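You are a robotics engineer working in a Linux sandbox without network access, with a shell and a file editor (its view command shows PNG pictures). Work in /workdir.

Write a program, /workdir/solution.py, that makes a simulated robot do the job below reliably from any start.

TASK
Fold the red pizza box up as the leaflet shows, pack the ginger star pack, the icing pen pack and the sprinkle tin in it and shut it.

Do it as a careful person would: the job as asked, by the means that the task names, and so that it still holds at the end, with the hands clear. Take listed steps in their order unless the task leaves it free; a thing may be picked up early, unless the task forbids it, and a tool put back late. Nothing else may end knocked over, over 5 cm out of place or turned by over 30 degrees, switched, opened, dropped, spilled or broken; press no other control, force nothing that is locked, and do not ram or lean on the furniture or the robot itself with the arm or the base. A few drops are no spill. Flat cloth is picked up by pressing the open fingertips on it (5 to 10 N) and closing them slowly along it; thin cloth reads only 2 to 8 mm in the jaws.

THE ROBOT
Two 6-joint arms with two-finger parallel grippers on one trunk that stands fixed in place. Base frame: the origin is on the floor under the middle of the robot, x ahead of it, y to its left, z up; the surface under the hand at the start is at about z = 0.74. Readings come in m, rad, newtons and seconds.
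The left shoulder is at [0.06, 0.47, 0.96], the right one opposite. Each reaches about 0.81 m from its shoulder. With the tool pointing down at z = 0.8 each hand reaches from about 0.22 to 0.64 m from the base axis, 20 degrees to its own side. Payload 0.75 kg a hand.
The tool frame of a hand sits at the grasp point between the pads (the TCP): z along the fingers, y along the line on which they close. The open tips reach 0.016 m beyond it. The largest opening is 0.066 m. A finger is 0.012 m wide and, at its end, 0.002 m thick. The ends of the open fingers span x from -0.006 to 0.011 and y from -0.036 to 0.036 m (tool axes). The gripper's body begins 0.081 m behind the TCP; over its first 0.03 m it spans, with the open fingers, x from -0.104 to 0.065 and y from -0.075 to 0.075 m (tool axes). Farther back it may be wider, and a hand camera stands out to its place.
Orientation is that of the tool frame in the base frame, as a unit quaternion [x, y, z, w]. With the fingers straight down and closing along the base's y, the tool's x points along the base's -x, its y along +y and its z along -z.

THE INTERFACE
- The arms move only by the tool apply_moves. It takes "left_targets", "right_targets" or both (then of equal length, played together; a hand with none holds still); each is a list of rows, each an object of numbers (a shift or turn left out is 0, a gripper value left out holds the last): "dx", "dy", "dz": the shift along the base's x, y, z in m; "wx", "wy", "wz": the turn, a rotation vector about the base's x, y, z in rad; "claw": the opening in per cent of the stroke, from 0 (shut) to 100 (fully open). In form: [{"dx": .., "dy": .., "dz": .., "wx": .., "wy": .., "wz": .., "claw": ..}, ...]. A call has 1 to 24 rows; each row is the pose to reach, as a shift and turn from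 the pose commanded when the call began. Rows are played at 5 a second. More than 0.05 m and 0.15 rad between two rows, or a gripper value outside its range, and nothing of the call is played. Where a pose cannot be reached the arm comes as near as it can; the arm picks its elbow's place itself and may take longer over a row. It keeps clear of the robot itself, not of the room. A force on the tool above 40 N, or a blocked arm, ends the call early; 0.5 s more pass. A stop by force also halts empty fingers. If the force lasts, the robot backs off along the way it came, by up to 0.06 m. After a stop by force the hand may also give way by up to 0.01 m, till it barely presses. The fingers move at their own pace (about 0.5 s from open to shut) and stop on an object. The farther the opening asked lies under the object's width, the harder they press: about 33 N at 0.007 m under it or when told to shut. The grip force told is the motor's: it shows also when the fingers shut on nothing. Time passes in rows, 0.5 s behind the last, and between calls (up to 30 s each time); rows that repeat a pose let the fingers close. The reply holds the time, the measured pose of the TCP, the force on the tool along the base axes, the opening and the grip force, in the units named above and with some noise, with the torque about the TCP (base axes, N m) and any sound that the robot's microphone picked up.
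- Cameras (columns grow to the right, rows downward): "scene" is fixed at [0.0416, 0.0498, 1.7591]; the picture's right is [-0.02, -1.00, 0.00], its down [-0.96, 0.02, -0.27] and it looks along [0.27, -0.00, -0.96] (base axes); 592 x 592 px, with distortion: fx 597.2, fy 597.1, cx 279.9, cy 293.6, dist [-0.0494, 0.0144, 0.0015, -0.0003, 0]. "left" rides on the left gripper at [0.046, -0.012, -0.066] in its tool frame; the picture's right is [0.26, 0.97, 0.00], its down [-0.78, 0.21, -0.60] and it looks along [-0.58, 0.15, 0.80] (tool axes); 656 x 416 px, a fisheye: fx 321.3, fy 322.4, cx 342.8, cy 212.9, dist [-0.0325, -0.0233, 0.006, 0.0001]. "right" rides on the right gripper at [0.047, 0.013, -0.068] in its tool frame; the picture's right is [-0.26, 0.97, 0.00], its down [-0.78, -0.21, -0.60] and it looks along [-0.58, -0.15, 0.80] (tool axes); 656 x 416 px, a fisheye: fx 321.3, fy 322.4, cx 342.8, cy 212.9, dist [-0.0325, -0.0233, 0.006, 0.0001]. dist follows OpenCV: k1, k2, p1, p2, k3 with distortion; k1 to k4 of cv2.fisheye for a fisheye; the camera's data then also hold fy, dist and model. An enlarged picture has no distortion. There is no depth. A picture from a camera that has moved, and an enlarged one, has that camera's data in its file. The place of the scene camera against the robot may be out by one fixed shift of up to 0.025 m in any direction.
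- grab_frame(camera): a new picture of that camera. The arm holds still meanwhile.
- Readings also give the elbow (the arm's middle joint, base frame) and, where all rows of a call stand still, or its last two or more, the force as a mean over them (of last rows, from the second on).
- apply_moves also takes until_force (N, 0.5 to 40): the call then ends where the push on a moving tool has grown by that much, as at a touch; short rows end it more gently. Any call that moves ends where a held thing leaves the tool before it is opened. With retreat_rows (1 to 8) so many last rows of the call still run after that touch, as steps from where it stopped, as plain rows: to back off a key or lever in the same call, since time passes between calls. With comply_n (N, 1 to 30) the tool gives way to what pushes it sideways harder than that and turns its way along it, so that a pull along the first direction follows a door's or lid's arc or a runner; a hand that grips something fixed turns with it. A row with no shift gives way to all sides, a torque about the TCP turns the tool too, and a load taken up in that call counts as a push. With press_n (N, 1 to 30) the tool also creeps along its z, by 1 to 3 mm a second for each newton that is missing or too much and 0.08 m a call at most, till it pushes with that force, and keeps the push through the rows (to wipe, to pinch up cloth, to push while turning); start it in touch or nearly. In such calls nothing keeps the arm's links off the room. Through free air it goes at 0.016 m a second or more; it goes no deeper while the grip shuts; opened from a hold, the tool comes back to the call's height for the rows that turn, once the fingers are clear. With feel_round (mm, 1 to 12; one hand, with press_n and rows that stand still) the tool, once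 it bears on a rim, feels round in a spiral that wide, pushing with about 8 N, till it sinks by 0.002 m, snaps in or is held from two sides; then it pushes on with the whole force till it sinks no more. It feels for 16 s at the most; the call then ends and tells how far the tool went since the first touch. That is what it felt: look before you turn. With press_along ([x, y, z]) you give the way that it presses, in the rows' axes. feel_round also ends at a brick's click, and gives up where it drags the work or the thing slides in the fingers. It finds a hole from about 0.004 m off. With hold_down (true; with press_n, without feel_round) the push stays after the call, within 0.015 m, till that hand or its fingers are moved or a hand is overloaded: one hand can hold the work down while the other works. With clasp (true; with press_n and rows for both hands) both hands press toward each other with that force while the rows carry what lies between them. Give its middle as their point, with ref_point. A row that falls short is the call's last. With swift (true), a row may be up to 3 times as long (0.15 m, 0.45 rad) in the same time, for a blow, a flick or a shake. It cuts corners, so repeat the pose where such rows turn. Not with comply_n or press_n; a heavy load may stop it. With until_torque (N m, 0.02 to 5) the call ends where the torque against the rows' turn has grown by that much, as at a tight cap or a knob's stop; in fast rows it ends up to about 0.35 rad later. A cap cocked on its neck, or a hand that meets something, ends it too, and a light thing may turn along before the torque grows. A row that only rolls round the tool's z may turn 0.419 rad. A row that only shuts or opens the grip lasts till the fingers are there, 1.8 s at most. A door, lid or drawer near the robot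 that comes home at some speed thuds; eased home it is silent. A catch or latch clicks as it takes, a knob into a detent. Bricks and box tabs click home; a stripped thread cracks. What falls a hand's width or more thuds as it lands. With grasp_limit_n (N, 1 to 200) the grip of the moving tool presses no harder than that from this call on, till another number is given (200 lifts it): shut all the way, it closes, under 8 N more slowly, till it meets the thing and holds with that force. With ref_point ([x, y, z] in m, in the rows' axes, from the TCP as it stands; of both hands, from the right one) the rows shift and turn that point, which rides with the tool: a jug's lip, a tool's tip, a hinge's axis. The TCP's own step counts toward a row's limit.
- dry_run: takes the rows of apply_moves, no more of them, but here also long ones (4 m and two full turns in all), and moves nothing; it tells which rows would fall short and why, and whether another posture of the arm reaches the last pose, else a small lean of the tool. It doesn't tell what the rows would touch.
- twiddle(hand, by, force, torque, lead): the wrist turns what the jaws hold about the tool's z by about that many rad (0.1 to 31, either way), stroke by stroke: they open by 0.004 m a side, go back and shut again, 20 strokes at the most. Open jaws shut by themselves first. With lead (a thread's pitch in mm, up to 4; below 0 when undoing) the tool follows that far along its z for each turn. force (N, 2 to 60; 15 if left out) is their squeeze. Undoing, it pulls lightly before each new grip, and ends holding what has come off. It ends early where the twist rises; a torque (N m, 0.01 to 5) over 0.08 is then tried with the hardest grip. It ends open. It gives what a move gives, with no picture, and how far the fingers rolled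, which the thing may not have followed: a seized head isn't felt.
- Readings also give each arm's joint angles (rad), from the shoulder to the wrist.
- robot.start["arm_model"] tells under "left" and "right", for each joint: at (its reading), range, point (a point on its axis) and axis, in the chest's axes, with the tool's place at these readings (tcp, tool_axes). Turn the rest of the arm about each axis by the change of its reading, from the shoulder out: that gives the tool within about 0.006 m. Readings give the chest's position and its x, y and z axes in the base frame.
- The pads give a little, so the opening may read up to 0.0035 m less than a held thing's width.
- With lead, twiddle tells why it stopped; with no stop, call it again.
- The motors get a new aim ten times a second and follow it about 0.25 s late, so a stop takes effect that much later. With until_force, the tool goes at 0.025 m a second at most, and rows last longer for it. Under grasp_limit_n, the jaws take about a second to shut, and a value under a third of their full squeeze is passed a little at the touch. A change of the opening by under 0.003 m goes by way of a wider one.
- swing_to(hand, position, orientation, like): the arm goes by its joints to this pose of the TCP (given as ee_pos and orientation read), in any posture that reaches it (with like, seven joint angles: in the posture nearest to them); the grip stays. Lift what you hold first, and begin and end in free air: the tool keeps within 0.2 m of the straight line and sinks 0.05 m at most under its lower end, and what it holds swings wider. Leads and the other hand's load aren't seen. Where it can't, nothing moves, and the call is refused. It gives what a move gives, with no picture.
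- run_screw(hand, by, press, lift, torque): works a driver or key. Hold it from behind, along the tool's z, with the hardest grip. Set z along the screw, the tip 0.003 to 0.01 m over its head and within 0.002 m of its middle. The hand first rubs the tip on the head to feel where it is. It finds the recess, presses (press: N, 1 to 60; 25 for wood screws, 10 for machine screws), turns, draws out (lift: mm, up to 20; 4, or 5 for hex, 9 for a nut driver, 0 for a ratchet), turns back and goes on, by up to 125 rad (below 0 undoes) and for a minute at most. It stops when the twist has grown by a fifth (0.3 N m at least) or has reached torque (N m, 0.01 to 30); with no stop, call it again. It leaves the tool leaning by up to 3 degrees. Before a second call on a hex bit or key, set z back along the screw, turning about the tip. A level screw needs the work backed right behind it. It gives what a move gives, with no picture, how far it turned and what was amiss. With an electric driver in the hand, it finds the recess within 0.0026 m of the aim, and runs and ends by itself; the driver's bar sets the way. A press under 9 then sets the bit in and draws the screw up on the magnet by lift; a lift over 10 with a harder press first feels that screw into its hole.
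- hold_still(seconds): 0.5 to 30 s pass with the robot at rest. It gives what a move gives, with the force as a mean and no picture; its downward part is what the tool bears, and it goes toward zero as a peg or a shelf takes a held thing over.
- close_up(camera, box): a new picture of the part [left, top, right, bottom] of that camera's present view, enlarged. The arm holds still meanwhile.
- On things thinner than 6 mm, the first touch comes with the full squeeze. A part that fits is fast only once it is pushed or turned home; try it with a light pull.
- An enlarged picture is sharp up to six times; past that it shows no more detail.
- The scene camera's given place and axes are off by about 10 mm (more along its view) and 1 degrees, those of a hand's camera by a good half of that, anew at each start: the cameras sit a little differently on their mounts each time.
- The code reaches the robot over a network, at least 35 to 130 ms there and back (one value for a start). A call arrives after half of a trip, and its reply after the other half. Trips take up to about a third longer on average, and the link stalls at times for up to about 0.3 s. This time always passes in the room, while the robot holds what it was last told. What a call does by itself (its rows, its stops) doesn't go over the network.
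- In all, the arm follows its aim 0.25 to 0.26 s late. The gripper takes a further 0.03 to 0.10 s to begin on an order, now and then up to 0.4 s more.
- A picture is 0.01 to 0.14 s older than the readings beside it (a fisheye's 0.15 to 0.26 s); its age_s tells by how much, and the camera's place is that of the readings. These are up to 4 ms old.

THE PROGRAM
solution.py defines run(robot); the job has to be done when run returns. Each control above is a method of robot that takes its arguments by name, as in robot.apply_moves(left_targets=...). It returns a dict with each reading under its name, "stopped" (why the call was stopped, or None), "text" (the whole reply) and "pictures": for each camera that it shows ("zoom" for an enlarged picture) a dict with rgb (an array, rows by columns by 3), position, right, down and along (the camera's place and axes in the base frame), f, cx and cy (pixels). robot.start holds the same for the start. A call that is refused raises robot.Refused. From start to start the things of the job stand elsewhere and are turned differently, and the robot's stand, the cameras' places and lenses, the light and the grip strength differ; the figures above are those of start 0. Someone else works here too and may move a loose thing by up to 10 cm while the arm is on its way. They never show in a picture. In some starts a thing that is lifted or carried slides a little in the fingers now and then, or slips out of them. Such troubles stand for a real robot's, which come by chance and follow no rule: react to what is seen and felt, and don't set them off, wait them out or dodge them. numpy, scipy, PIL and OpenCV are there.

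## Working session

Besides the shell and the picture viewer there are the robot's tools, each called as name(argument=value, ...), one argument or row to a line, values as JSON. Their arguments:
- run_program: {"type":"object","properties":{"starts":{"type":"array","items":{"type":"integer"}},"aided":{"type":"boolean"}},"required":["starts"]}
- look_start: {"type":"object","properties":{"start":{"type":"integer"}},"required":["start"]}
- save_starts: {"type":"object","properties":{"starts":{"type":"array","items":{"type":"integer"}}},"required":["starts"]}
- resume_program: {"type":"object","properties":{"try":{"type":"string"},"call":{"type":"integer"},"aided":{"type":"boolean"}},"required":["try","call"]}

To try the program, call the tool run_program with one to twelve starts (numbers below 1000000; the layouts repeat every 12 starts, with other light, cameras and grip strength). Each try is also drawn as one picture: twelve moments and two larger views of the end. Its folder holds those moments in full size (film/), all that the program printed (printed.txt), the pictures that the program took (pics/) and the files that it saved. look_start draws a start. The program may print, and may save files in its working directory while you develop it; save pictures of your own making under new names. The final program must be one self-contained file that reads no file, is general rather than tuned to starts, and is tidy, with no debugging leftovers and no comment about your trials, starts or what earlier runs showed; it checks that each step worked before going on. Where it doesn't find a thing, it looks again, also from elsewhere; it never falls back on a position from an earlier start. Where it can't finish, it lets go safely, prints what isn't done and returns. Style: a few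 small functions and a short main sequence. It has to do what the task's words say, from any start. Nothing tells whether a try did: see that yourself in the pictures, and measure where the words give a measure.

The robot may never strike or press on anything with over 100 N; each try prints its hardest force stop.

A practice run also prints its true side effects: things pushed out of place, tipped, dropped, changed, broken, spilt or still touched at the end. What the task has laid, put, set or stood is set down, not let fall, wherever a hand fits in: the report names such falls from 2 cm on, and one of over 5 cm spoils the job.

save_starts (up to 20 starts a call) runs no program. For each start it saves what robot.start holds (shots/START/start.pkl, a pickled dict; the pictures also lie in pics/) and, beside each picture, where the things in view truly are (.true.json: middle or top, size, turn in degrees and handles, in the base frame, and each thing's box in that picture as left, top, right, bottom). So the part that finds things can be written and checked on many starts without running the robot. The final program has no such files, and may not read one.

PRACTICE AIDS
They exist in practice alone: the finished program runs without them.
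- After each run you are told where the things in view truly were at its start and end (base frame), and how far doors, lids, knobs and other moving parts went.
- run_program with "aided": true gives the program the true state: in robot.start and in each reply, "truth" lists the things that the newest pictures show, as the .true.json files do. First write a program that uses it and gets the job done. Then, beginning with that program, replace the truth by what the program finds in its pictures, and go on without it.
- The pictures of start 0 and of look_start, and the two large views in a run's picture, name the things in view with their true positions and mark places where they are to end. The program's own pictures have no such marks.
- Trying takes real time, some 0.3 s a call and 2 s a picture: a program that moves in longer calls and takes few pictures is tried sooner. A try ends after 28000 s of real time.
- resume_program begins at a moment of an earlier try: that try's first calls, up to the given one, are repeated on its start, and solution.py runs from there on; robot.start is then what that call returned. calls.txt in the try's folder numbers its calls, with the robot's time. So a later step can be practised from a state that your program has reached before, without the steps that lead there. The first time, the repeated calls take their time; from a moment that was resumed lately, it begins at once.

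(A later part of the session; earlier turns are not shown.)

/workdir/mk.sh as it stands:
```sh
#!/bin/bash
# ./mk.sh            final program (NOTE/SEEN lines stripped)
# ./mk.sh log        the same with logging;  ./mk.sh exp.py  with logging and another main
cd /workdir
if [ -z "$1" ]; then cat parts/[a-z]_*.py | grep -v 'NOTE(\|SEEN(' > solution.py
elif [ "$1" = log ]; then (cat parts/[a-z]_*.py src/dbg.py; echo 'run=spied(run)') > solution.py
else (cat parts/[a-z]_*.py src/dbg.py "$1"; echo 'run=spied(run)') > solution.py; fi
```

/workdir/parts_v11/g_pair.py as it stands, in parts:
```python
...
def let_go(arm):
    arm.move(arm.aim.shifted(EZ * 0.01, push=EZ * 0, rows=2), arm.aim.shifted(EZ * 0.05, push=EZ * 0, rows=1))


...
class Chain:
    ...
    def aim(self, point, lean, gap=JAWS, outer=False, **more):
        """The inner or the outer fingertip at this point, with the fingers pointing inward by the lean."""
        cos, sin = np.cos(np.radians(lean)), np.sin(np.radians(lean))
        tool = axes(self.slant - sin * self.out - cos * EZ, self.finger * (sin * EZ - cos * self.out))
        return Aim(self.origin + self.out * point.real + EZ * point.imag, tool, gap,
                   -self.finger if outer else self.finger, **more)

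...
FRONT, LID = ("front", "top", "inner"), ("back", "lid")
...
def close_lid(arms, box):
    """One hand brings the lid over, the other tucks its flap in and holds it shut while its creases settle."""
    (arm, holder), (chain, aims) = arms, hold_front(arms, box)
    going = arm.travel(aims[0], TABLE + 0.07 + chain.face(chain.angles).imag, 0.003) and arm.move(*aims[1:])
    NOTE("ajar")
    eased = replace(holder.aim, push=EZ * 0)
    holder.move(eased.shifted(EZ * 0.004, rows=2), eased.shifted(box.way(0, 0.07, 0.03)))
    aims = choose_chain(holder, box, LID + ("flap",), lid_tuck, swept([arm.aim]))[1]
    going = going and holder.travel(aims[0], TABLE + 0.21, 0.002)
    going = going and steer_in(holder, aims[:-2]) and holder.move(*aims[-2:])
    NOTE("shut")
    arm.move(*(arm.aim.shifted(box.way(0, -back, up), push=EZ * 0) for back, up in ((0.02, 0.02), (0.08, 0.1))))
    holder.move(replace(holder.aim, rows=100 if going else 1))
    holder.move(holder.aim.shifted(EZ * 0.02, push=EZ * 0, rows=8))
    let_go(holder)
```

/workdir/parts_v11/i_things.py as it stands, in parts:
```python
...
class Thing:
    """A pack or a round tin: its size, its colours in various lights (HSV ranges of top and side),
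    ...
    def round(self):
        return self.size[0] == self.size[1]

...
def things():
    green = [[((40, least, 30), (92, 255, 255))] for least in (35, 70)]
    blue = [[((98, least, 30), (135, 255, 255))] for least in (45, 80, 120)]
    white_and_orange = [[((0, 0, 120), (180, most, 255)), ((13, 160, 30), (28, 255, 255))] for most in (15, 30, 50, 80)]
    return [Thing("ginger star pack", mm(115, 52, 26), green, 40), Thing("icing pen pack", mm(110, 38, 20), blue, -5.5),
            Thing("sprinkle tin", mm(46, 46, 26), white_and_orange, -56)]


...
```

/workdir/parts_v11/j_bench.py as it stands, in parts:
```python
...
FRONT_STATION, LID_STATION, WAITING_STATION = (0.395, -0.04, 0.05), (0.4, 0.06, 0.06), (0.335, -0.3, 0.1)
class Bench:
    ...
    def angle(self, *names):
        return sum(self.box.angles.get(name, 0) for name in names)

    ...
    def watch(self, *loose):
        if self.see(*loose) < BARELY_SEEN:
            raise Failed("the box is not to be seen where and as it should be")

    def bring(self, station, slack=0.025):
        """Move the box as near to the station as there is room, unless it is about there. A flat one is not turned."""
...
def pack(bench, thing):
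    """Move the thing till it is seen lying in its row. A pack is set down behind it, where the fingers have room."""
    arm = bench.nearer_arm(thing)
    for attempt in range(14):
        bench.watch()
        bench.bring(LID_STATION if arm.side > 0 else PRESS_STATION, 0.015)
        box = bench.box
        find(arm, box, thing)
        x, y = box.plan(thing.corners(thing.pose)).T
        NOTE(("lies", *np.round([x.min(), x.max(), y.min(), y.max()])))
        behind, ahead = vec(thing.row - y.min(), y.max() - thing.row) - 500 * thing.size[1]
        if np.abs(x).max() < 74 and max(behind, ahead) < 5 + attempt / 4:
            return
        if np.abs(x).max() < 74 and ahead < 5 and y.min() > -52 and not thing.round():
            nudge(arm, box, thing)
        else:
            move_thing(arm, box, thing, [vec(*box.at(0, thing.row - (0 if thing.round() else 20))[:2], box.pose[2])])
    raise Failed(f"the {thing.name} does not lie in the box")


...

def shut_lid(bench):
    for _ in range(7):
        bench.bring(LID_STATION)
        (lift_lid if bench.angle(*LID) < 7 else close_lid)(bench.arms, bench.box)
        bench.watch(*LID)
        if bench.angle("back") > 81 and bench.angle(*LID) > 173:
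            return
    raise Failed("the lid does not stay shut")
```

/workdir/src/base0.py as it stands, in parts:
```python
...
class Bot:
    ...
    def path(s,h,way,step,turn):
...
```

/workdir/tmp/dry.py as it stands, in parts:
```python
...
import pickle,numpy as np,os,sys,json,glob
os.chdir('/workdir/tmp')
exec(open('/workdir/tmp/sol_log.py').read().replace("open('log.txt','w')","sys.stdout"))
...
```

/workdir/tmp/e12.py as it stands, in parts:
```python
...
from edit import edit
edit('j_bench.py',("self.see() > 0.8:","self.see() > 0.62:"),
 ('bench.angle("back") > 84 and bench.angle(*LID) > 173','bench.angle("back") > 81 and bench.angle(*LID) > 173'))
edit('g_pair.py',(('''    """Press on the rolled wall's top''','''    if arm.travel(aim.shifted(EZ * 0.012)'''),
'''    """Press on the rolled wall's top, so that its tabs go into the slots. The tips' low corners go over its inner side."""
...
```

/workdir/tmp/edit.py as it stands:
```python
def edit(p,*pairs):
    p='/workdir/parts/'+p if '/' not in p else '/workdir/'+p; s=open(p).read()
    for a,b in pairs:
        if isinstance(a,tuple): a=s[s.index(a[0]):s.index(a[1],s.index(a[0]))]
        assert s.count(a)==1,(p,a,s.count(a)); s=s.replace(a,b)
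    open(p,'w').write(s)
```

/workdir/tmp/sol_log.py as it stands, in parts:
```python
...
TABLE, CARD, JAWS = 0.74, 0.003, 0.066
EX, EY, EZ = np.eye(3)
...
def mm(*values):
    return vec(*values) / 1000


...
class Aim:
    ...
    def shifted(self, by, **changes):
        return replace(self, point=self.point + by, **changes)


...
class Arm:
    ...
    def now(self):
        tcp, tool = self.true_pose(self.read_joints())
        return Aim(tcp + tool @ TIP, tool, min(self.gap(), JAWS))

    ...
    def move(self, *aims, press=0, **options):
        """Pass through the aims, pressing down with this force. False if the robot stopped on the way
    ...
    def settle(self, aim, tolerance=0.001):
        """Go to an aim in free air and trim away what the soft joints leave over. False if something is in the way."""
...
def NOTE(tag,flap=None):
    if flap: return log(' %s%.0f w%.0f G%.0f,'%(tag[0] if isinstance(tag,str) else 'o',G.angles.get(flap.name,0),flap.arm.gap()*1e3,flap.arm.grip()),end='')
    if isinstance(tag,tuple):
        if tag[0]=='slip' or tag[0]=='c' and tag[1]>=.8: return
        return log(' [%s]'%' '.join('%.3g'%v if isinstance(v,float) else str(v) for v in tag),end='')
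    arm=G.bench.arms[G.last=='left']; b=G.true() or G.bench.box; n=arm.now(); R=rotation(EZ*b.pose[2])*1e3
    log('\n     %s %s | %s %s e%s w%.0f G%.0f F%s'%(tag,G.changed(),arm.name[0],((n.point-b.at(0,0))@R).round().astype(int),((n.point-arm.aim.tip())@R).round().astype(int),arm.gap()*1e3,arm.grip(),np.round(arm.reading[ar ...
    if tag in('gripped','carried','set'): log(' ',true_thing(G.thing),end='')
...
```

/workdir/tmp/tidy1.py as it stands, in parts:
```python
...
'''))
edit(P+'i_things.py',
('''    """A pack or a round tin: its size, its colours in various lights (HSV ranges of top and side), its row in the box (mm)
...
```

```bash
cd /workdir; cat > tmp/e13.py <<'EOF'
import sys; sys.path.insert(0,'/workdir/tmp')
from edit import edit
edit('j_bench.py',
('''        if np.abs(x).max() < 74 and max(behind, ahead) < 5 + attempt / 4:
            return
        if np.abs(x).max() < 74 and ahead < 5 and y.min() > -52 and not thing.round():
''','''        slack = 5 + attempt / 4
        inside = np.abs(x).max() < 74 and ahead < (slack if thing.round() else 9)
        if inside and behind < slack:
            return
        if inside and y.min() > -52 and not thing.round():
'''),
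('(0 if thing.round() else 20)','(0 if thing.round() else 19)'),
('''def shut_lid(bench):
    for _ in range(7):
        bench.bring(LID_STATION)
        (lift_lid if bench.angle(*LID) < 7 else close_lid)(bench.arms, bench.box)
        bench.watch(*LID)
        if bench.angle("back") > 81 and bench.angle(*LID) > 173:
            return
''','''def shut_lid(bench):
    """Bring the lid over till it is felt to go all the way down and is seen to stay there."""
    for _ in range(7):
        bench.bring(LID_STATION)
        down = (lift_lid if bench.angle(*LID) < 7 else close_lid)(bench.arms, bench.box)
        bench.watch(*LID)
        if down and bench.angle("back") > 81 and bench.angle(*LID) > 173:
            return
'''))
edit('i_things.py',
('''    return [Thing("ginger star pack", mm(115, 52, 26), green, 40), Thing("icing pen pack", mm(110, 38, 20), blue, -5.5),
            Thing("sprinkle tin", mm(46, 46, 26), white_and_orange, -56)]
''','''    return [Thing("ginger star pack", mm(115, 52, 26), green, 38.5),
            Thing("icing pen pack", mm(110, 38, 20), blue, -7.5),
            Thing("sprinkle tin", mm(46, 46, 26), white_and_orange, -56.5)]
'''))
edit('g_pair.py',
('''    """One hand brings the lid over, the other tucks its flap in and holds it shut while its creases settle."""
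''','''    """One hand brings the lid over, the other tucks its flap in and holds it shut while its creases settle.
    Returns whether the lid went all the way down."""
'''),
('''    holder.move(replace(holder.aim, rows=100 if going else 1))
    holder.move(holder.aim.shifted(EZ * 0.02, push=EZ * 0, rows=8))
    let_go(holder)
''','''    holder.move(replace(holder.aim, rows=100 if going else 1))
    down = going and holder.now().point[2] < TABLE + 0.062
    NOTE(("held", round(1000 * (holder.now().point[2] - TABLE))))
    holder.move(holder.aim.shifted(EZ * 0.02, push=EZ * 0, rows=8))
    let_go(holder)
    return down
'''))
EOF
python3 tmp/e13.py; diff -r parts parts_v11; awk 'length>120' parts/*.py; cat tmp/dry.py | head -60; tail -5 runs/059_start129/calls.txt | cut -c1-300; ls runs/059_start129
```

```text
diff -r parts/g_pair.py parts_v11/g_pair.py
312,313c312
<     """One hand brings the lid over, the other tucks its flap in and holds it shut while its creases settle.
<     Returns whether the lid went all the way down."""
---
>     """One hand brings the lid over, the other tucks its flap in and holds it shut while its creases settle."""
325,326d323
<     down = going and holder.now().point[2] < TABLE + 0.062
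<     NOTE(("held", round(1000 * (holder.now().point[2] - TABLE))))
329d325
<     return down
diff -r parts/i_things.py parts_v11/i_things.py
78,80c78,79
<     return [Thing("ginger star pack", mm(115, 52, 26), green, 38.5),
<             Thing("icing pen pack", mm(110, 38, 20), blue, -7.5),
<             Thing("sprinkle tin", mm(46, 46, 26), white_and_orange, -56.5)]
---
>     return [Thing("ginger star pack", mm(115, 52, 26), green, 40), Thing("icing pen pack", mm(110, 38, 20), blue, -5.5),
>             Thing("sprinkle tin", mm(46, 46, 26), white_and_orange, -56)]
diff -r parts/j_bench.py parts_v11/j_bench.py
186,188c186
<         slack = 5 + attempt / 4
<         inside = np.abs(x).max() < 74 and ahead < (slack if thing.round() else 9)
<         if inside and behind < slack:
---
>         if np.abs(x).max() < 74 and max(behind, ahead) < 5 + attempt / 4:
190c188
<         if inside and y.min() > -52 and not thing.round():
---
>         if np.abs(x).max() < 74 and ahead < 5 and y.min() > -52 and not thing.round():
193c191
<             move_thing(arm, box, thing, [vec(*box.at(0, thing.row - (0 if thing.round() else 19))[:2], box.pose[2])])
---
>             move_thing(arm, box, thing, [vec(*box.at(0, thing.row - (0 if thing.round() else 20))[:2], box.pose[2])])
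204d201
<     """Bring the lid over till it is felt to go all the way down and is seen to stay there."""
207c204
<         down = (lift_lid if bench.angle(*LID) < 7 else close_lid)(bench.arms, bench.box)
---
>         (lift_lid if bench.angle(*LID) < 7 else close_lid)(bench.arms, bench.box)
209c206
<         if down and bench.angle("back") > 81 and bench.angle(*LID) > 173:
---
>         if bench.angle("back") > 81 and bench.angle(*LID) > 173:
# offline smoke test: python3 tmp/dry.py [layout]  (ideal arm; fake box folds by script); needs ./mk.sh log
import pickle,numpy as np,os,sys,json,glob
os.chdir('/workdir/tmp')
exec(open('/workdir/tmp/sol_log.py').read().replace("open('log.txt','w')","sys.stdout"))
N=int(sys.argv[1]); TT={}
for f in glob.glob(f'/workdir/shots/{N}/pics/*.true.json'):
    j=json.load(open(f)); TT.update({t['name']:t for t in (j['things'] if isinstance(j,dict) else j)})
class Fake:
    Refused=type("Refused",(Exception,),{})
    def __init__(s,n):
        s.start=pickle.load(open(f'/workdir/shots/{n}/start.pkl','rb')); s.start['truth']=[]; s.r=dict(s.start,stopped=None,text=''); s.n=0
    def apply_moves(s,left_targets=None,right_targets=None,**k):
        s.n+=1
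        for nm_,rows in(('left',left_targets),('right',right_targets)):
            if not rows: continue
            assert len(rows)<=24; prev=np.zeros(6)
            for r in rows:
                v=np.array([r[k] for k in('dx','dy','dz','wx','wy','wz')]); assert np.linalg.norm((v-prev)[:3])<.05,(v,prev); assert np.linalg.norm(rotvec(rotation(v[3:])@rotation(prev[3:]).T))<.15; prev=v
            a=G.bench.arms[nm_=='left']; tcp,tool=forward(a.q)[:2]
            s.r=dict(s.r); s.r[nm_+'_ee_pos']=tcp+a.shoulder; s.r[nm_+'_orientation']=Rotation.from_matrix(tool).as_quat(); s.r[nm_+'_grip_width']=a.aim.gap; s.r[nm_+'_gripper_force']=a.aim.squeeze*3400; s.r['time_s']+=len(rows)*.2+.5
            d=a.other.aim.distance(a.aim.hull(LATTICE))
            if d<.015: print(' <NEAR %.0f>'%(d*1e3),end='')
        return s.r
    def grab_frame(s,camera): return dict(pictures=s.start['pictures'],truth=[])
    def hold_still(s,seconds): return s.r
charts=pickle.load(open('/workdir/tmp/charts.pkl','rb'))
if len(sys.argv)>2:
    rng=np.random.default_rng(int(sys.argv[2])); phi=float(sys.argv[3]); U=rng.uniform; Rz=turn(EZ,phi); edge=U(.185,.285); dy=U(.06,.13) if phi<0 else -U(.1,.25) if phi>0 else 0
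    def put(name,x,y,yaw): TT[name]=dict(centre=Rz@vec(x,y+dy,0),yaw=yaw+phi)
    bx=edge+U(.12,.3) if not phi else edge+U(.18,.28); yaw=U(-40,40) if not phi else U(-20,20); put('red pizza box',bx,U(-.09,.01),180+yaw)
    bb=Box(vec(*TT['red pizza box']['centre'][:2],np.radians(yaw+phi))); done=[bb.corners()]
    for th,(a,b) in zip(things(),((.3,.43),(.1,.27),(.04,.2))):
        for _ in range(999):
            put(th.name,edge+U(a,b),U(.2,.39),U(0,180)); c=th.corners(vec(*TT[th.name]['centre'][:2],np.radians(TT[th.name]['yaw'])))
            if room(c,*done)>.02: break
        done.append(c)
    foot=max(edge+U(.35,.44),(bb.corners()@Rz)[:,0].max()+.015); ly=dy+U(-.15,.05)
    charts[N%12]=(Rz[:2,0],edge,[np.array([(Rz@vec(foot+a,ly+b,0))[:2] for a in(0,.25) for b in(-.24,.24)])])
    print('LAYOUT',sys.argv[2:],'edge %.2f foot %.2f'%(edge,foot),*['(%.2f %.2f %.0f)'%(*TT[k]['centre'][:2],TT[k]['yaw']) for k in('red pizza box','ginger star pack','icing pen pack','sprinkle tin')])
if os.environ.get('FAR'):
    n_,x_,y_,w_=os.environ['FAR'].split(','); TT[things()[int(n_)].name]=dict(centre=[float(x_),float(y_),0],yaw=float(w_))
t=TT['red pizza box']; A={}
def survey(arm): arm.mask=np.ones((416,656),np.float32); return Box(vec(*t['centre'][:2],(np.radians(t['yaw']+180)+np.pi)%(2*np.pi)-np.pi)),[]
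def fit_arm(*a): return 0
def record(*a,**k): G.records.append(0)
search_box=lambda views,box,loose: box.bent({**{k:0 for k in loose},**A})
fit_box=lambda views,box:(box,.9)
def after(name,fx):
    f=globals()[name]
    def w(*a,**k): r=f(*a,**k); fx(*a); return r
    globals()[name]=w
after('raise_flap',lambda a,b,n:A.update({n:min(A.get(n,0)+(20 if A.get(n,0)<30 else 45),83)})); after('press_side',lambda a,b,n:A.update({n:88})); after('turn_ear',lambda a,b,n:A.update({n:88}))
S=[(40,20,6),(52,56,35),(90,80,99)]; after('roll_front',lambda *a:A.update(zip(FRONT,S.pop(0)))); after('seat_tabs',lambda a,b:setattr(a[0],'clicks',2))
L=[(60,30),(85,55),(90,90)]; after('lift_lid',lambda *a:A.update(back=14,lid=4)); after('close_lid',lambda *a:A.update(zip(LID,L.pop(0))))
_tr=transfer
def spot(self,view,foot=0):
    G.thing=self
    if self.pose is None: self.pose=vec(*TT[self.name]['centre'][:2],np.radians(TT[self.name]['yaw']))
    return 0.001
Thing.spot=spot
1210 2647.1 s apply_moves
1211 2648.4 s apply_moves
1212 2653.8 s apply_moves
1213 2654.7 s apply_moves
1214 2655.5 s apply_moves
calls.txt
film
film.png
pics
printed.txt
solution.py
```

```bash
cd /workdir; ./mk.sh log; cp solution.py tmp/sol_log.py; (timeout 250 python3 tmp/dry.py 8 | tail -8 | cut -c1-250) & (timeout 250 python3 tmp/dry.py 0 > tmp/dry0.txt; tail -8 tmp/dry0.txt | cut -c1-250); wait; ./mk.sh; python3 -m py_compile solution.py; grep -c 'NOTE\|SEEN(' solution.py; wc -l solution.py; python3 -m pyflakes solution.py 2>&1 | head
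```

```text
close_lid
     ajar  | r [  0 -71  63] e[0 0 0] w51 G0 F[0 0 0]
     tucked  | l [ 0 63 70] e[0 0 0] w31 G0 F[0 0 1]
     shut  | l [ 0 72 56] e[0 0 0] w26 G0 F[0 0 1] [held 56] => #50 t2180 q0.90 400 60 0 back=90 lid=90
The box is folded, packed and shut.

END t2196 real6    
845 calls 2196.099999999998
close_lid
     ajar  | r [  0 -71  63] e[0 0 0] w51 G0 F[-1  0  0] [c 0.7]
     tucked  | l [ 0 63 70] e[0 0 0] w31 G0 F[1 1 1]
     shut  | l [ 0 72 56] e[0 0 0] w26 G0 F[1 1 1] [held 56] => #58 t2530 q0.90 466 -3 0 back=90 lid=90
The box is folded, packed and shut.

END t2545 real11    
1000 calls 2545.400000000005
0
1770 solution.py
python3.13: No module named pyflakes
```

```bash
cd /workdir; cp -r parts parts_v12; cp solution.py tmp/final_v12.py
```

```text
(no output)
```

run_program(
  starts=[132,133,134,135,136,137,138,139,140,141,142,143],
  aided=false,
)

```text
start 132: the program ran to its end; ended at 2488 s after 1185 calls; force stops 2, the hardest at 48 N; side effects: none; picture: runs/060_start132/film.png
truly, at the start (base frame, m): red pizza box middle [0.315, -0.044, 0.741], turned -179.0 degrees; ginger star pack middle [0.548, 0.277, 0.753], turned -11.0 degrees; red pizza box inside top [0.315, -0.046, 0.743], turned -179.0 degrees; icing pen pack middle [0.316, 0.277, 0.75], turned -98.0 degrees; sprinkle tin middle [0.231, 0.228, 0.753], turned -39.0 degrees; red pizza box right side middle [0.206, -0.046, 0.741], turned to -0.0 degrees (shut 90.0, open 0.0); red pizza box front wall middle [0.312, 0.069, 0.741], turned to -0.0 degrees (shut 90.0, open 0.0); red pizza box back wall middle [0.317, -0.157, 0.741], turned to -0.0 degrees (shut 90.0, open 0.0); red pizza box right front ear middle [0.204, 0.066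, 0.741], turned to -0.0 degrees (shut 90.0, open 0.0); red pizza box right back ear middle [0.209, -0.159, 0.741], turned to 0.0 degrees (shut 90.0, open 0.0); red pizza box left side middle [0.423, -0.041, 0.741], turned to -0.0 degrees (shut 90.0, open 0.0); red pizza box wall top middle [0.311, 0.099, 0.741], turned to -0.0 degrees (shut 90.0, open 0.0); red pizza box inner wall middle [0.311, 0.129, 0.741], turned to -0.0 degrees (shut 90.0, open 0.0); red pizza box left front ear middle [0.42, 0.071, 0.741], turned to -0.0 degrees (shut 90.0, open 0.0); red pizza box left back ear middle [0.425, -0.154, 0.741], turned to 0.0 degrees (shut 90.0, open 0.0); red pizza box lid middle [0.32, -0.265, 0.741], turned to 0.0 degrees (shut 90.0, open 0.0)
truly, at the end (base frame, m): red pizza box middle [0.398, 0.074, 0.741], turned -180.0 degrees; red pizza box inside top [0.398, 0.073, 0.743], turned -180.0 degrees; red pizza box wall top middle [0.397, 0.158, 0.795], turned to 89.5 degrees (shut 90.0, open 0.0); red pizza box front wall middle [0.397, 0.161, 0.768], turned to 89.5 degrees (shut 90.0, open 0.0); red pizza box lid flap middle [0.397, 0.15, 0.777], turned to 88.8 degrees (shut 90.0, open 0.0); red pizza box right lid wing middle [0.323, 0.071, 0.776], turned to 94.5 degrees (shut 90.0, open 0.0); red pizza box right side middle [0.317, 0.074, 0.768], turned to 90.8 degrees (shut 90.0, open 0.0); red pizza box lid middle [0.398, 0.067, 0.797], turned to 90.7 degrees (shut 90.0, open 0.0); red pizza box left side middle [0.479, 0.075, 0.768], turned to 90.7 degrees (shut 90.0, open 0.0)
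truly, parts that move: red pizza box right side turns from 90 (shut) to 0 (open) degrees: -0 at the start, -0 to 153 on the way, 90.8 at the end; red pizza box front wall turns from 90 (shut) to 0 (open) degrees: -0 at the start, -0.1 to 90.5 on the way, 89.5 at the end; red pizza box back wall turns from 90 (shut) to 0 (open) degrees: -0 at the start, -0.5 to 90.5 on the way, 87.6 at the end; red pizza box right front ear turns from 90 (shut) to 0 (open) degrees: -0 at the start, -46.8 to 164.4 on the way, 89.6 at the end; red pizza box right back ear turns from 90 (shut) to 0 (open) degrees: 0 at the start, -47.2 to 163.7 on the way, 91.2 at the end; red pizza box left side turns from 90 (shut) to 0 (open) degrees: -0 at the start, -0 to 152.4 on the way, 90.7 at the end; red pizza box wall top turns from 90 (shut) to 0 (open) degrees: -0 at the start, -0.2 to 96.6 on the way, 89.5 at the end; red pizza box inner wall turns from 90 (shut) to 0 (open) degrees: -0 at the start, -0.1 to 106.8 on the way, 89.7 at the end
The box is folded, packed and shut.

start 133: the program ran to its end; ended at 2370 s after 1118 calls; force stops 1, the hardest at 40 N; side effects: none; picture: runs/060_start133/film.png
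truly, at the start (base frame, m): red pizza box middle [0.404, -0.022, 0.741], turned -171.0 degrees; ginger star pack middle [0.613, 0.357, 0.753], turned 110.0 degrees; red pizza box inside top [0.404, -0.024, 0.743], turned -171.0 degrees; icing pen pack middle [0.491, 0.359, 0.75], turned -100.0 degrees; sprinkle tin middle [0.314, 0.254, 0.753], turned 58.0 degrees; red pizza box right side middle [0.297, -0.039, 0.741], turned to -0.0 degrees (shut 90.0, open 0.0); red pizza box right back ear middle [0.315, -0.15, 0.741], turned to 0.0 degrees (shut 90.0, open 0.0); red pizza box back wall middle [0.422, -0.134, 0.741], turned to -0.0 degrees (shut 90.0, open 0.0); red pizza box right front ear middle [0.279, 0.072, 0.741], turned to -0.0 degrees (shut 90.0, open 0.0); red pizza box front wall middle [0.386, 0.09, 0.741], turned to -0.0 degrees (shut 90.0, open 0.0); red pizza box left side middle [0.511, -0.005, 0.741], turned to -0.0 degrees (shut 90.0, open 0.0); red pizza box wall top middle [0.381, 0.119, 0.741], turned to -0.0 degrees (shut 90.0, open 0.0); red pizza box left back ear middle [0.528, -0.116, 0.741], turned to 0.0 degrees (shut 90.0, open 0.0); red pizza box right lid wing middle [0.343, -0.259, 0.741], turned to 0.0 degrees (shut 90.0, open 0.0); red pizza box inner wall middle [0.376, 0.148, 0.741], turned to -0.0 degrees (shut 90.0, open 0.0); red pizza box lid middle [0.439, -0.24, 0.741], turned to 0.0 degrees (shut 90.0, open 0.0)
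truly, at the end (base frame, m): red pizza box middle [0.396, 0.068, 0.741], turned -180.0 degrees; red pizza box inside top [0.396, 0.066, 0.743], turned -180.0 degrees; red pizza box wall top middle [0.396, 0.151, 0.795], turned to 89.3 degrees (shut 90.0, open 0.0); red pizza box front wall middle [0.396, 0.155, 0.768], turned to 89.5 degrees (shut 90.0, open 0.0); red pizza box lid flap middle [0.396, 0.143, 0.773], turned to 87.4 degrees (shut 90.0, open 0.0); red pizza box right side middle [0.315, 0.067, 0.768], turned to 91.0 degrees (shut 90.0, open 0.0); red pizza box right lid wing middle [0.321, 0.064, 0.774], turned to 95.6 degrees (shut 90.0, open 0.0); red pizza box lid middle [0.396, 0.061, 0.795], turned to 92.3 degrees (shut 90.0, open 0.0); red pizza box left side middle [0.478, 0.068, 0.768], turned to 90.3 degrees (shut 90.0, open 0.0)
truly, parts that move: red pizza box right side turns from 90 (shut) to 0 (open) degrees: -0 at the start, -0 to 154.6 on the way, 91 at the end; red pizza box right back ear turns from 90 (shut) to 0 (open) degrees: 0 at the start, -52.9 to 163.9 on the way, 89.6 at the end; red pizza box back wall turns from 90 (shut) to 0 (open) degrees: -0 at the start, -0.9 to 90.6 on the way, 87.6 at the end; red pizza box right front ear turns from 90 (shut) to 0 (open) degrees: -0 at the start, -52.5 to 164.2 on the way, 89.6 at the end; red pizza box front wall turns from 90 (shut) to 0 (open) degrees: -0 at the start, -0.1 to 90.5 on the way, 89.5 at the end; red pizza box left side turns from 90 (shut) to 0 (open) degrees: -0 at the start, -0 to 149.2 on the way, 90.3 at the end; red pizza box wall top turns from 90 (shut) to 0 (open) degrees: -0 at the start, -0.2 to 96.9 on the way, 89.3 at the end; red pizza box left back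 ear turns from 90 (shut) to 0 (open) degrees: 0 at the start, -32.2 to 165.6 on the way, 89.5 at the end
The box is folded, packed and shut.

start 134: the program ran to its end; ended at 2418 s after 1183 calls; force stops 1, the hardest at 40 N; side effects: none; picture: runs/060_start134/film.png
truly, at the start (base frame, m): red pizza box middle [0.4, -0.038, 0.742], turned -159.0 degrees; ginger star pack middle [0.544, 0.254, 0.753], turned 81.0 degrees; red pizza box inside top [0.4, -0.04, 0.743], turned -159.0 degrees; icing pen pack middle [0.452, 0.254, 0.75], turned -88.0 degrees; sprinkle tin middle [0.369, 0.246, 0.753], turned 172.0 degrees; red pizza box right side middle [0.299, -0.077, 0.742], turned to 0.0 degrees (shut 90.0, open 0.0); red pizza box front wall middle [0.359, 0.067, 0.741], turned to 0.0 degrees (shut 90.0, open 0.0); red pizza box right front ear middle [0.259, 0.028, 0.741], turned to 0.0 degrees (shut 90.0, open 0.0); red pizza box wall top middle [0.349, 0.095, 0.741], turned to 0.0 degrees (shut 90.0, open 0.0); red pizza box back wall middle [0.44, -0.144, 0.742], turned to -0.0 degrees (shut 90.0, open 0.0); red pizza box right back ear middle [0.339, -0.182, 0.742], turned to 0.0 degrees (shut 90.0, open 0.0); red pizza box left side middle [0.501, 0.0, 0.742], turned to 0.0 degrees (shut 90.0, open 0.0); red pizza box inner wall middle [0.338, 0.123, 0.741], turned to 0.0 degrees (shut 90.0, open 0.0); red pizza box left front ear middle [0.46, 0.105, 0.741], turned to 0.0 degrees (shut 90.0, open 0.0); red pizza box left back ear middle [0.541, -0.105, 0.742], turned to 0.0 degrees (shut 90.0, open 0.0); red pizza box lid middle [0.479, -0.245, 0.742], turned to 0.0 degrees (shut 90.0, open 0.0)
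truly, at the end (base frame, m): red pizza box middle [0.39, 0.071, 0.741], turned -179.0 degrees; red pizza box inside top [0.39, 0.069, 0.743], turned -179.0 degrees; red pizza box wall top middle [0.388, 0.154, 0.795], turned to 89.5 degrees (shut 90.0, open 0.0); red pizza box front wall middle [0.388, 0.158, 0.768], turned to 89.5 degrees (shut 90.0, open 0.0); red pizza box inner wall middle [0.388, 0.15, 0.768], turned to 89.7 degrees (shut 90.0, open 0.0); red pizza box lid flap middle [0.388, 0.146, 0.772], turned to 87.4 degrees (shut 90.0, open 0.0); red pizza box right side middle [0.308, 0.069, 0.768], turned to 89.9 degrees (shut 90.0, open 0.0); red pizza box right lid wing middle [0.314, 0.066, 0.774], turned to 94.6 degrees (shut 90.0, open 0.0); red pizza box lid middle [0.39, 0.064, 0.794], turned to 92.3 degrees (shut 90.0, open 0.0); red pizza box left side middle [0.471, 0.072, 0.768], turned to 89.9 degrees (shut 90.0, open 0.0)
truly, parts that move: red pizza box right side turns from 90 (shut) to 0 (open) degrees: 0 at the start, 0 to 154.8 on the way, 89.9 at the end; red pizza box front wall turns from 90 (shut) to 0 (open) degrees: 0 at the start, -0.1 to 90.5 on the way, 89.5 at the end; red pizza box right front ear turns from 90 (shut) to 0 (open) degrees: 0 at the start, -53.4 to 164.8 on the way, 89.6 at the end; red pizza box wall top turns from 90 (shut) to 0 (open) degrees: 0 at the start, -0.2 to 96.8 on the way, 89.5 at the end; red pizza box back wall turns from 90 (shut) to 0 (open) degrees: -0 at the start, -1.7 to 90.5 on the way, 87.8 at the end; red pizza box right back ear turns from 90 (shut) to 0 (open) degrees: 0 at the start, -53.7 to 164.8 on the way, 91.2 at the end; red pizza box left side turns from 90 (shut) to 0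 (open) degrees: 0 at the start, 0 to 153.6 on the way, 89.9 at the end; red pizza box inner wall turns from 90 (shut) to 0 (open) degrees: 0 at the start, -0.2 to 99.6 on the way, 89.7 at the end
The box is folded, packed and shut.

start 135: the program ran to its end; ended at 2456 s after 1116 calls; force stops 0; side effects: none; picture: runs/060_start135/film.png
truly, at the start (base frame, m): red pizza box middle [0.384, -0.041, 0.741], turned -149.0 degrees; ginger star pack middle [0.553, 0.266, 0.753], turned -147.0 degrees; red pizza box inside top [0.385, -0.043, 0.743], turned -149.0 degrees; icing pen pack middle [0.414, 0.316, 0.75], turned -27.0 degrees; sprinkle tin middle [0.292, 0.272, 0.753], turned 170.0 degrees; red pizza box right side middle [0.291, -0.097, 0.741], turned to -0.0 degrees (shut 90.0, open 0.0); red pizza box back wall middle [0.442, -0.139, 0.741], turned to -0.0 degrees (shut 90.0, open 0.0); red pizza box right back ear middle [0.349, -0.193, 0.741], turned to 0.0 degrees (shut 90.0, open 0.0); red pizza box front wall middle [0.326, 0.056, 0.741], turned to -0.0 degrees (shut 90.0, open 0.0); red pizza box right front ear middle [0.234, 0.0, 0.741], turned to -0.0 degrees (shut 90.0, open 0.0); red pizza box wall top middle [0.311, 0.082, 0.741], turned to -0.0 degrees (shut 90.0, open 0.0); red pizza box left side middle [0.477, 0.014, 0.741], turned to -0.0 degrees (shut 90.0, open 0.0); red pizza box inner wall middle [0.296, 0.107, 0.741], turned to -0.0 degrees (shut 90.0, open 0.0); red pizza box left back ear middle [0.535, -0.083, 0.741], turned to 0.0 degrees (shut 90.0, open 0.0); red pizza box left front ear middle [0.419, 0.111, 0.741], turned to -0.0 degrees (shut 90.0, open 0.0); red pizza box lid middle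 [0.497, -0.231, 0.741], turned to 0.0 degrees (shut 90.0, open 0.0)
truly, at the end (base frame, m): red pizza box middle [0.395, 0.069, 0.741], turned -179.0 degrees; red pizza box inside top [0.395, 0.067, 0.743], turned -179.0 degrees; red pizza box wall top middle [0.393, 0.153, 0.794], turned to 90.7 degrees (shut 90.0, open 0.0); red pizza box front wall middle [0.393, 0.156, 0.768], turned to 89.5 degrees (shut 90.0, open 0.0); red pizza box lid flap middle [0.393, 0.144, 0.777], turned to 88.8 degrees (shut 90.0, open 0.0); red pizza box right lid wing middle [0.32, 0.064, 0.776], turned to 95.4 degrees (shut 90.0, open 0.0); red pizza box right side middle [0.313, 0.067, 0.768], turned to 89.9 degrees (shut 90.0, open 0.0); red pizza box lid middle [0.395, 0.062, 0.797], turned to 90.7 degrees (shut 90.0, open 0.0); red pizza box left side middle [0.476, 0.071, 0.768], turned to 90.0 degrees (shut 90.0, open 0.0); red pizza box right back ear middle [0.344, -0.015, 0.768], turned to 91.3 degrees (shut 90.0, open 0.0)
truly, parts that move: red pizza box right side turns from 90 (shut) to 0 (open) degrees: -0 at the start, -0 to 153.1 on the way, 89.9 at the end; red pizza box back wall turns from 90 (shut) to 0 (open) degrees: -0 at the start, -0.4 to 90.5 on the way, 87.6 at the end; red pizza box right back ear turns from 90 (shut) to 0 (open) degrees: 0 at the start, -47.6 to 164.4 on the way, 91.3 at the end; red pizza box front wall turns from 90 (shut) to 0 (open) degrees: -0 at the start, -0.1 to 90.5 on the way, 89.5 at the end; red pizza box right front ear turns from 90 (shut) to 0 (open) degrees: -0 at the start, -47.2 to 165 on the way, 89.6 at the end; red pizza box wall top turns from 90 (shut) to 0 (open) degrees: -0 at the start, -0.2 to 97.3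 on the way, 90.7 at the end; red pizza box left side turns from 90 (shut) to 0 (open) degrees: -0 at the start, -0 to 160.2 on the way, 90 at the end; red pizza box inner wall turns from 90 (shut) to 0 (open) degrees: -0 at the start, -0.1 to 104.6 on the way, 88.6 at the end
The box is folded, packed and shut.

start 136: the program ran to its end; ended at 2272 s after 1063 calls; force stops 0; side effects: none; picture: runs/060_start136/film.png
truly, at the start (base frame, m): red pizza box middle [0.502, -0.028, 0.741], turned -179.0 degrees; ginger star pack middle [0.563, 0.31, 0.753], turned -33.0 degrees; red pizza box inside top [0.502, -0.03, 0.743], turned -179.0 degrees; icing pen pack middle [0.384, 0.37, 0.75], turned 95.0 degrees; sprinkle tin middle [0.35, 0.214, 0.753], turned -160.0 degrees; red pizza box right side middle [0.394, -0.029, 0.741], turned to -0.0 degrees (shut 90.0, open 0.0); red pizza box inner wall middle [0.5, 0.145, 0.741], turned to -0.0 degrees (shut 90.0, open 0.0); red pizza box right front ear middle [0.393, 0.083, 0.741], turned to -0.0 degrees (shut 90.0, open 0.0); red pizza box right back ear middle [0.395, -0.142, 0.741], turned to 0.0 degrees (shut 90.0, open 0.0); red pizza box wall top middle [0.5, 0.115, 0.741], turned to -0.0 degrees (shut 90.0, open 0.0); red pizza box front wall middle [0.501, 0.085, 0.741], turned to -0.0 degrees (shut 90.0, open 0.0); red pizza box back wall middle [0.503, -0.141, 0.741], turned to -0.0 degrees (shut 90.0, open 0.0); red pizza box right lid wing middle [0.406, -0.254, 0.741], turned to 0.0 degrees (shut 90.0, open 0.0); red pizza box left front ear middle [0.609, 0.086, 0.741], turned to -0.0 degrees (shut 90.0, open 0.0)
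truly, at the end (base frame, m): red pizza box middle [0.406, 0.063, 0.741], turned -178.0 degrees; red pizza box inside top [0.406, 0.061, 0.743], turned -178.0 degrees; red pizza box wall top middle [0.403, 0.146, 0.795], turned to 90.2 degrees (shut 90.0, open 0.0); red pizza box front wall middle [0.403, 0.149, 0.768], turned to 89.5 degrees (shut 90.0, open 0.0); red pizza box lid flap middle [0.403, 0.138, 0.775], turned to 88.1 degrees (shut 90.0, open 0.0); red pizza box inner wall middle [0.403, 0.142, 0.768], turned to 89.0 degrees (shut 90.0, open 0.0); red pizza box right lid wing middle [0.331, 0.057, 0.775], turned to 96.7 degrees (shut 90.0, open 0.0); red pizza box right side middle [0.324, 0.06, 0.768], turned to 90.2 degrees (shut 90.0, open 0.0); red pizza box lid middle [0.406, 0.056, 0.796], turned to 91.5 degrees (shut 90.0, open 0.0); red pizza box left side middle [0.487, 0.065, 0.768], turned to 90.3 degrees (shut 90.0, open 0.0); red pizza box right back ear middle [0.356, -0.021, 0.768], turned to 91.3 degrees (shut 90.0, open 0.0)
truly, parts that move: red pizza box right side turns from 90 (shut) to 0 (open) degrees: -0 at the start, -0 to 155.5 on the way, 90.2 at the end; red pizza box inner wall turns from 90 (shut) to 0 (open) degrees: -0 at the start, -0.1 to 105.8 on the way, 89 at the end; red pizza box right front ear turns from 90 (shut) to 0 (open) degrees: -0 at the start, -55.5 to 163.4 on the way, 89.6 at the end; red pizza box right back ear turns from 90 (shut) to 0 (open) degrees: 0 at the start, -55.8 to 164.4 on the way, 91.3 at the end; red pizza box wall top turns from 90 (shut) to 0 (open) degrees: -0 at the start, -0.2 to 97.4 on the way, 90.2 at the end; red pizza box front wall turns from 90 (shut) to 0 (open) degrees: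 -0 at the start, -0.3 to 90.5 on the way, 89.5 at the end; red pizza box back wall turns from 90 (shut) to 0 (open) degrees: -0 at the start, -0.5 to 90.5 on the way, 87.7 at the end; red pizza box right lid wing turns from 90 (shut) to 0 (open) degrees: 0 at the start, 0 to 162.4 on the way, 96.7 at the end
The box is folded, packed and shut.

start 137: the program ran to its end; ended at 2198 s after 1047 calls; force stops 1, the hardest at 40 N; side effects: none; picture: runs/060_start137/film.png
truly, at the start (base frame, m): red pizza box middle [0.438, -0.076, 0.741], turned 159.0 degrees; ginger star pack middle [0.558, 0.371, 0.753], turned 36.0 degrees; red pizza box inside top [0.437, -0.078, 0.743], turned 159.0 degrees; icing pen pack middle [0.328, 0.369, 0.75], turned 20.0 degrees; sprinkle tin middle [0.514, 0.26, 0.753], turned -82.0 degrees; red pizza box right side middle [0.337, -0.038, 0.741], turned to -0.0 degrees (shut 90.0, open 0.0); red pizza box right back ear middle [0.297, -0.144, 0.741], turned to 0.0 degrees (shut 90.0, open 0.0); red pizza box right front ear middle [0.376, 0.067, 0.741], turned to -0.0 degrees (shut 90.0, open 0.0); red pizza box inner wall middle [0.498, 0.085, 0.741], turned to -0.0 degrees (shut 90.0, open 0.0); red pizza box back wall middle [0.398, -0.182, 0.741], turned to -0.0 degrees (shut 90.0, open 0.0); red pizza box wall top middle [0.488, 0.058, 0.741], turned to -0.0 degrees (shut 90.0, open 0.0); red pizza box right lid wing middle [0.268, -0.252, 0.741], turned to 0.0 degrees (shut 90.0, open 0.0); red pizza box front wall middle [0.478, 0.03, 0.741], turned to -0.0 degrees (shut 90.0, open 0.0); red pizza box lid middle [0.36, -0.283, 0.741], turned to 0.0 degrees (shut 90.0, open 0.0); red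 pizza box left side middle [0.539, -0.114, 0.741], turned to -0.0 degrees (shut 90.0, open 0.0); red pizza box left back ear middle [0.5, -0.22, 0.741], turned to 0.0 degrees (shut 90.0, open 0.0)
truly, at the end (base frame, m): red pizza box middle [0.4, 0.066, 0.741], turned -180.0 degrees; red pizza box inside top [0.4, 0.065, 0.743], turned -180.0 degrees; red pizza box wall top middle [0.4, 0.15, 0.795], turned to 90.5 degrees (shut 90.0, open 0.0); red pizza box front wall middle [0.4, 0.153, 0.768], turned to 89.5 degrees (shut 90.0, open 0.0); red pizza box lid flap middle [0.4, 0.142, 0.774], turned to 87.9 degrees (shut 90.0, open 0.0); red pizza box inner wall middle [0.4, 0.146, 0.768], turned to 88.7 degrees (shut 90.0, open 0.0); red pizza box right lid wing middle [0.325, 0.063, 0.775], turned to 94.2 degrees (shut 90.0, open 0.0); red pizza box right side middle [0.319, 0.066, 0.768], turned to 89.6 degrees (shut 90.0, open 0.0); red pizza box lid middle [0.4, 0.059, 0.795], turned to 91.8 degrees (shut 90.0, open 0.0); red pizza box left side middle [0.482, 0.067, 0.768], turned to 89.7 degrees (shut 90.0, open 0.0)
truly, parts that move: red pizza box right side turns from 90 (shut) to 0 (open) degrees: -0 at the start, -0 to 152.4 on the way, 89.6 at the end; red pizza box right back ear turns from 90 (shut) to 0 (open) degrees: 0 at the start, -45 to 164.2 on the way, 91.5 at the end; red pizza box right front ear turns from 90 (shut) to 0 (open) degrees: -0 at the start, -44.7 to 164.9 on the way, 89.6 at the end; red pizza box inner wall turns from 90 (shut) to 0 (open) degrees: -0 at the start, -0.1 to 110.9 on the way, 88.7 at the end; red pizza box back wall turns from 90 (shut) to 0 (open) degrees: -0 at the start, -0.5 to 90.5 on the way,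 87.8 at the end; red pizza box wall top turns from 90 (shut) to 0 (open) degrees: -0 at the start, -0.3 to 96.5 on the way, 90.5 at the end; red pizza box right lid wing turns from 90 (shut) to 0 (open) degrees: 0 at the start, -0.3 to 158.4 on the way, 94.2 at the end; red pizza box front wall turns from 90 (shut) to 0 (open) degrees: -0 at the start, -0 to 90.5 on the way, 89.5 at the end
The box is folded, packed and shut.

start 138: the program ran to its end; ended at 2554 s after 1205 calls; force stops 1, the hardest at 49 N; side effects: none; picture: runs/060_start138/film.png
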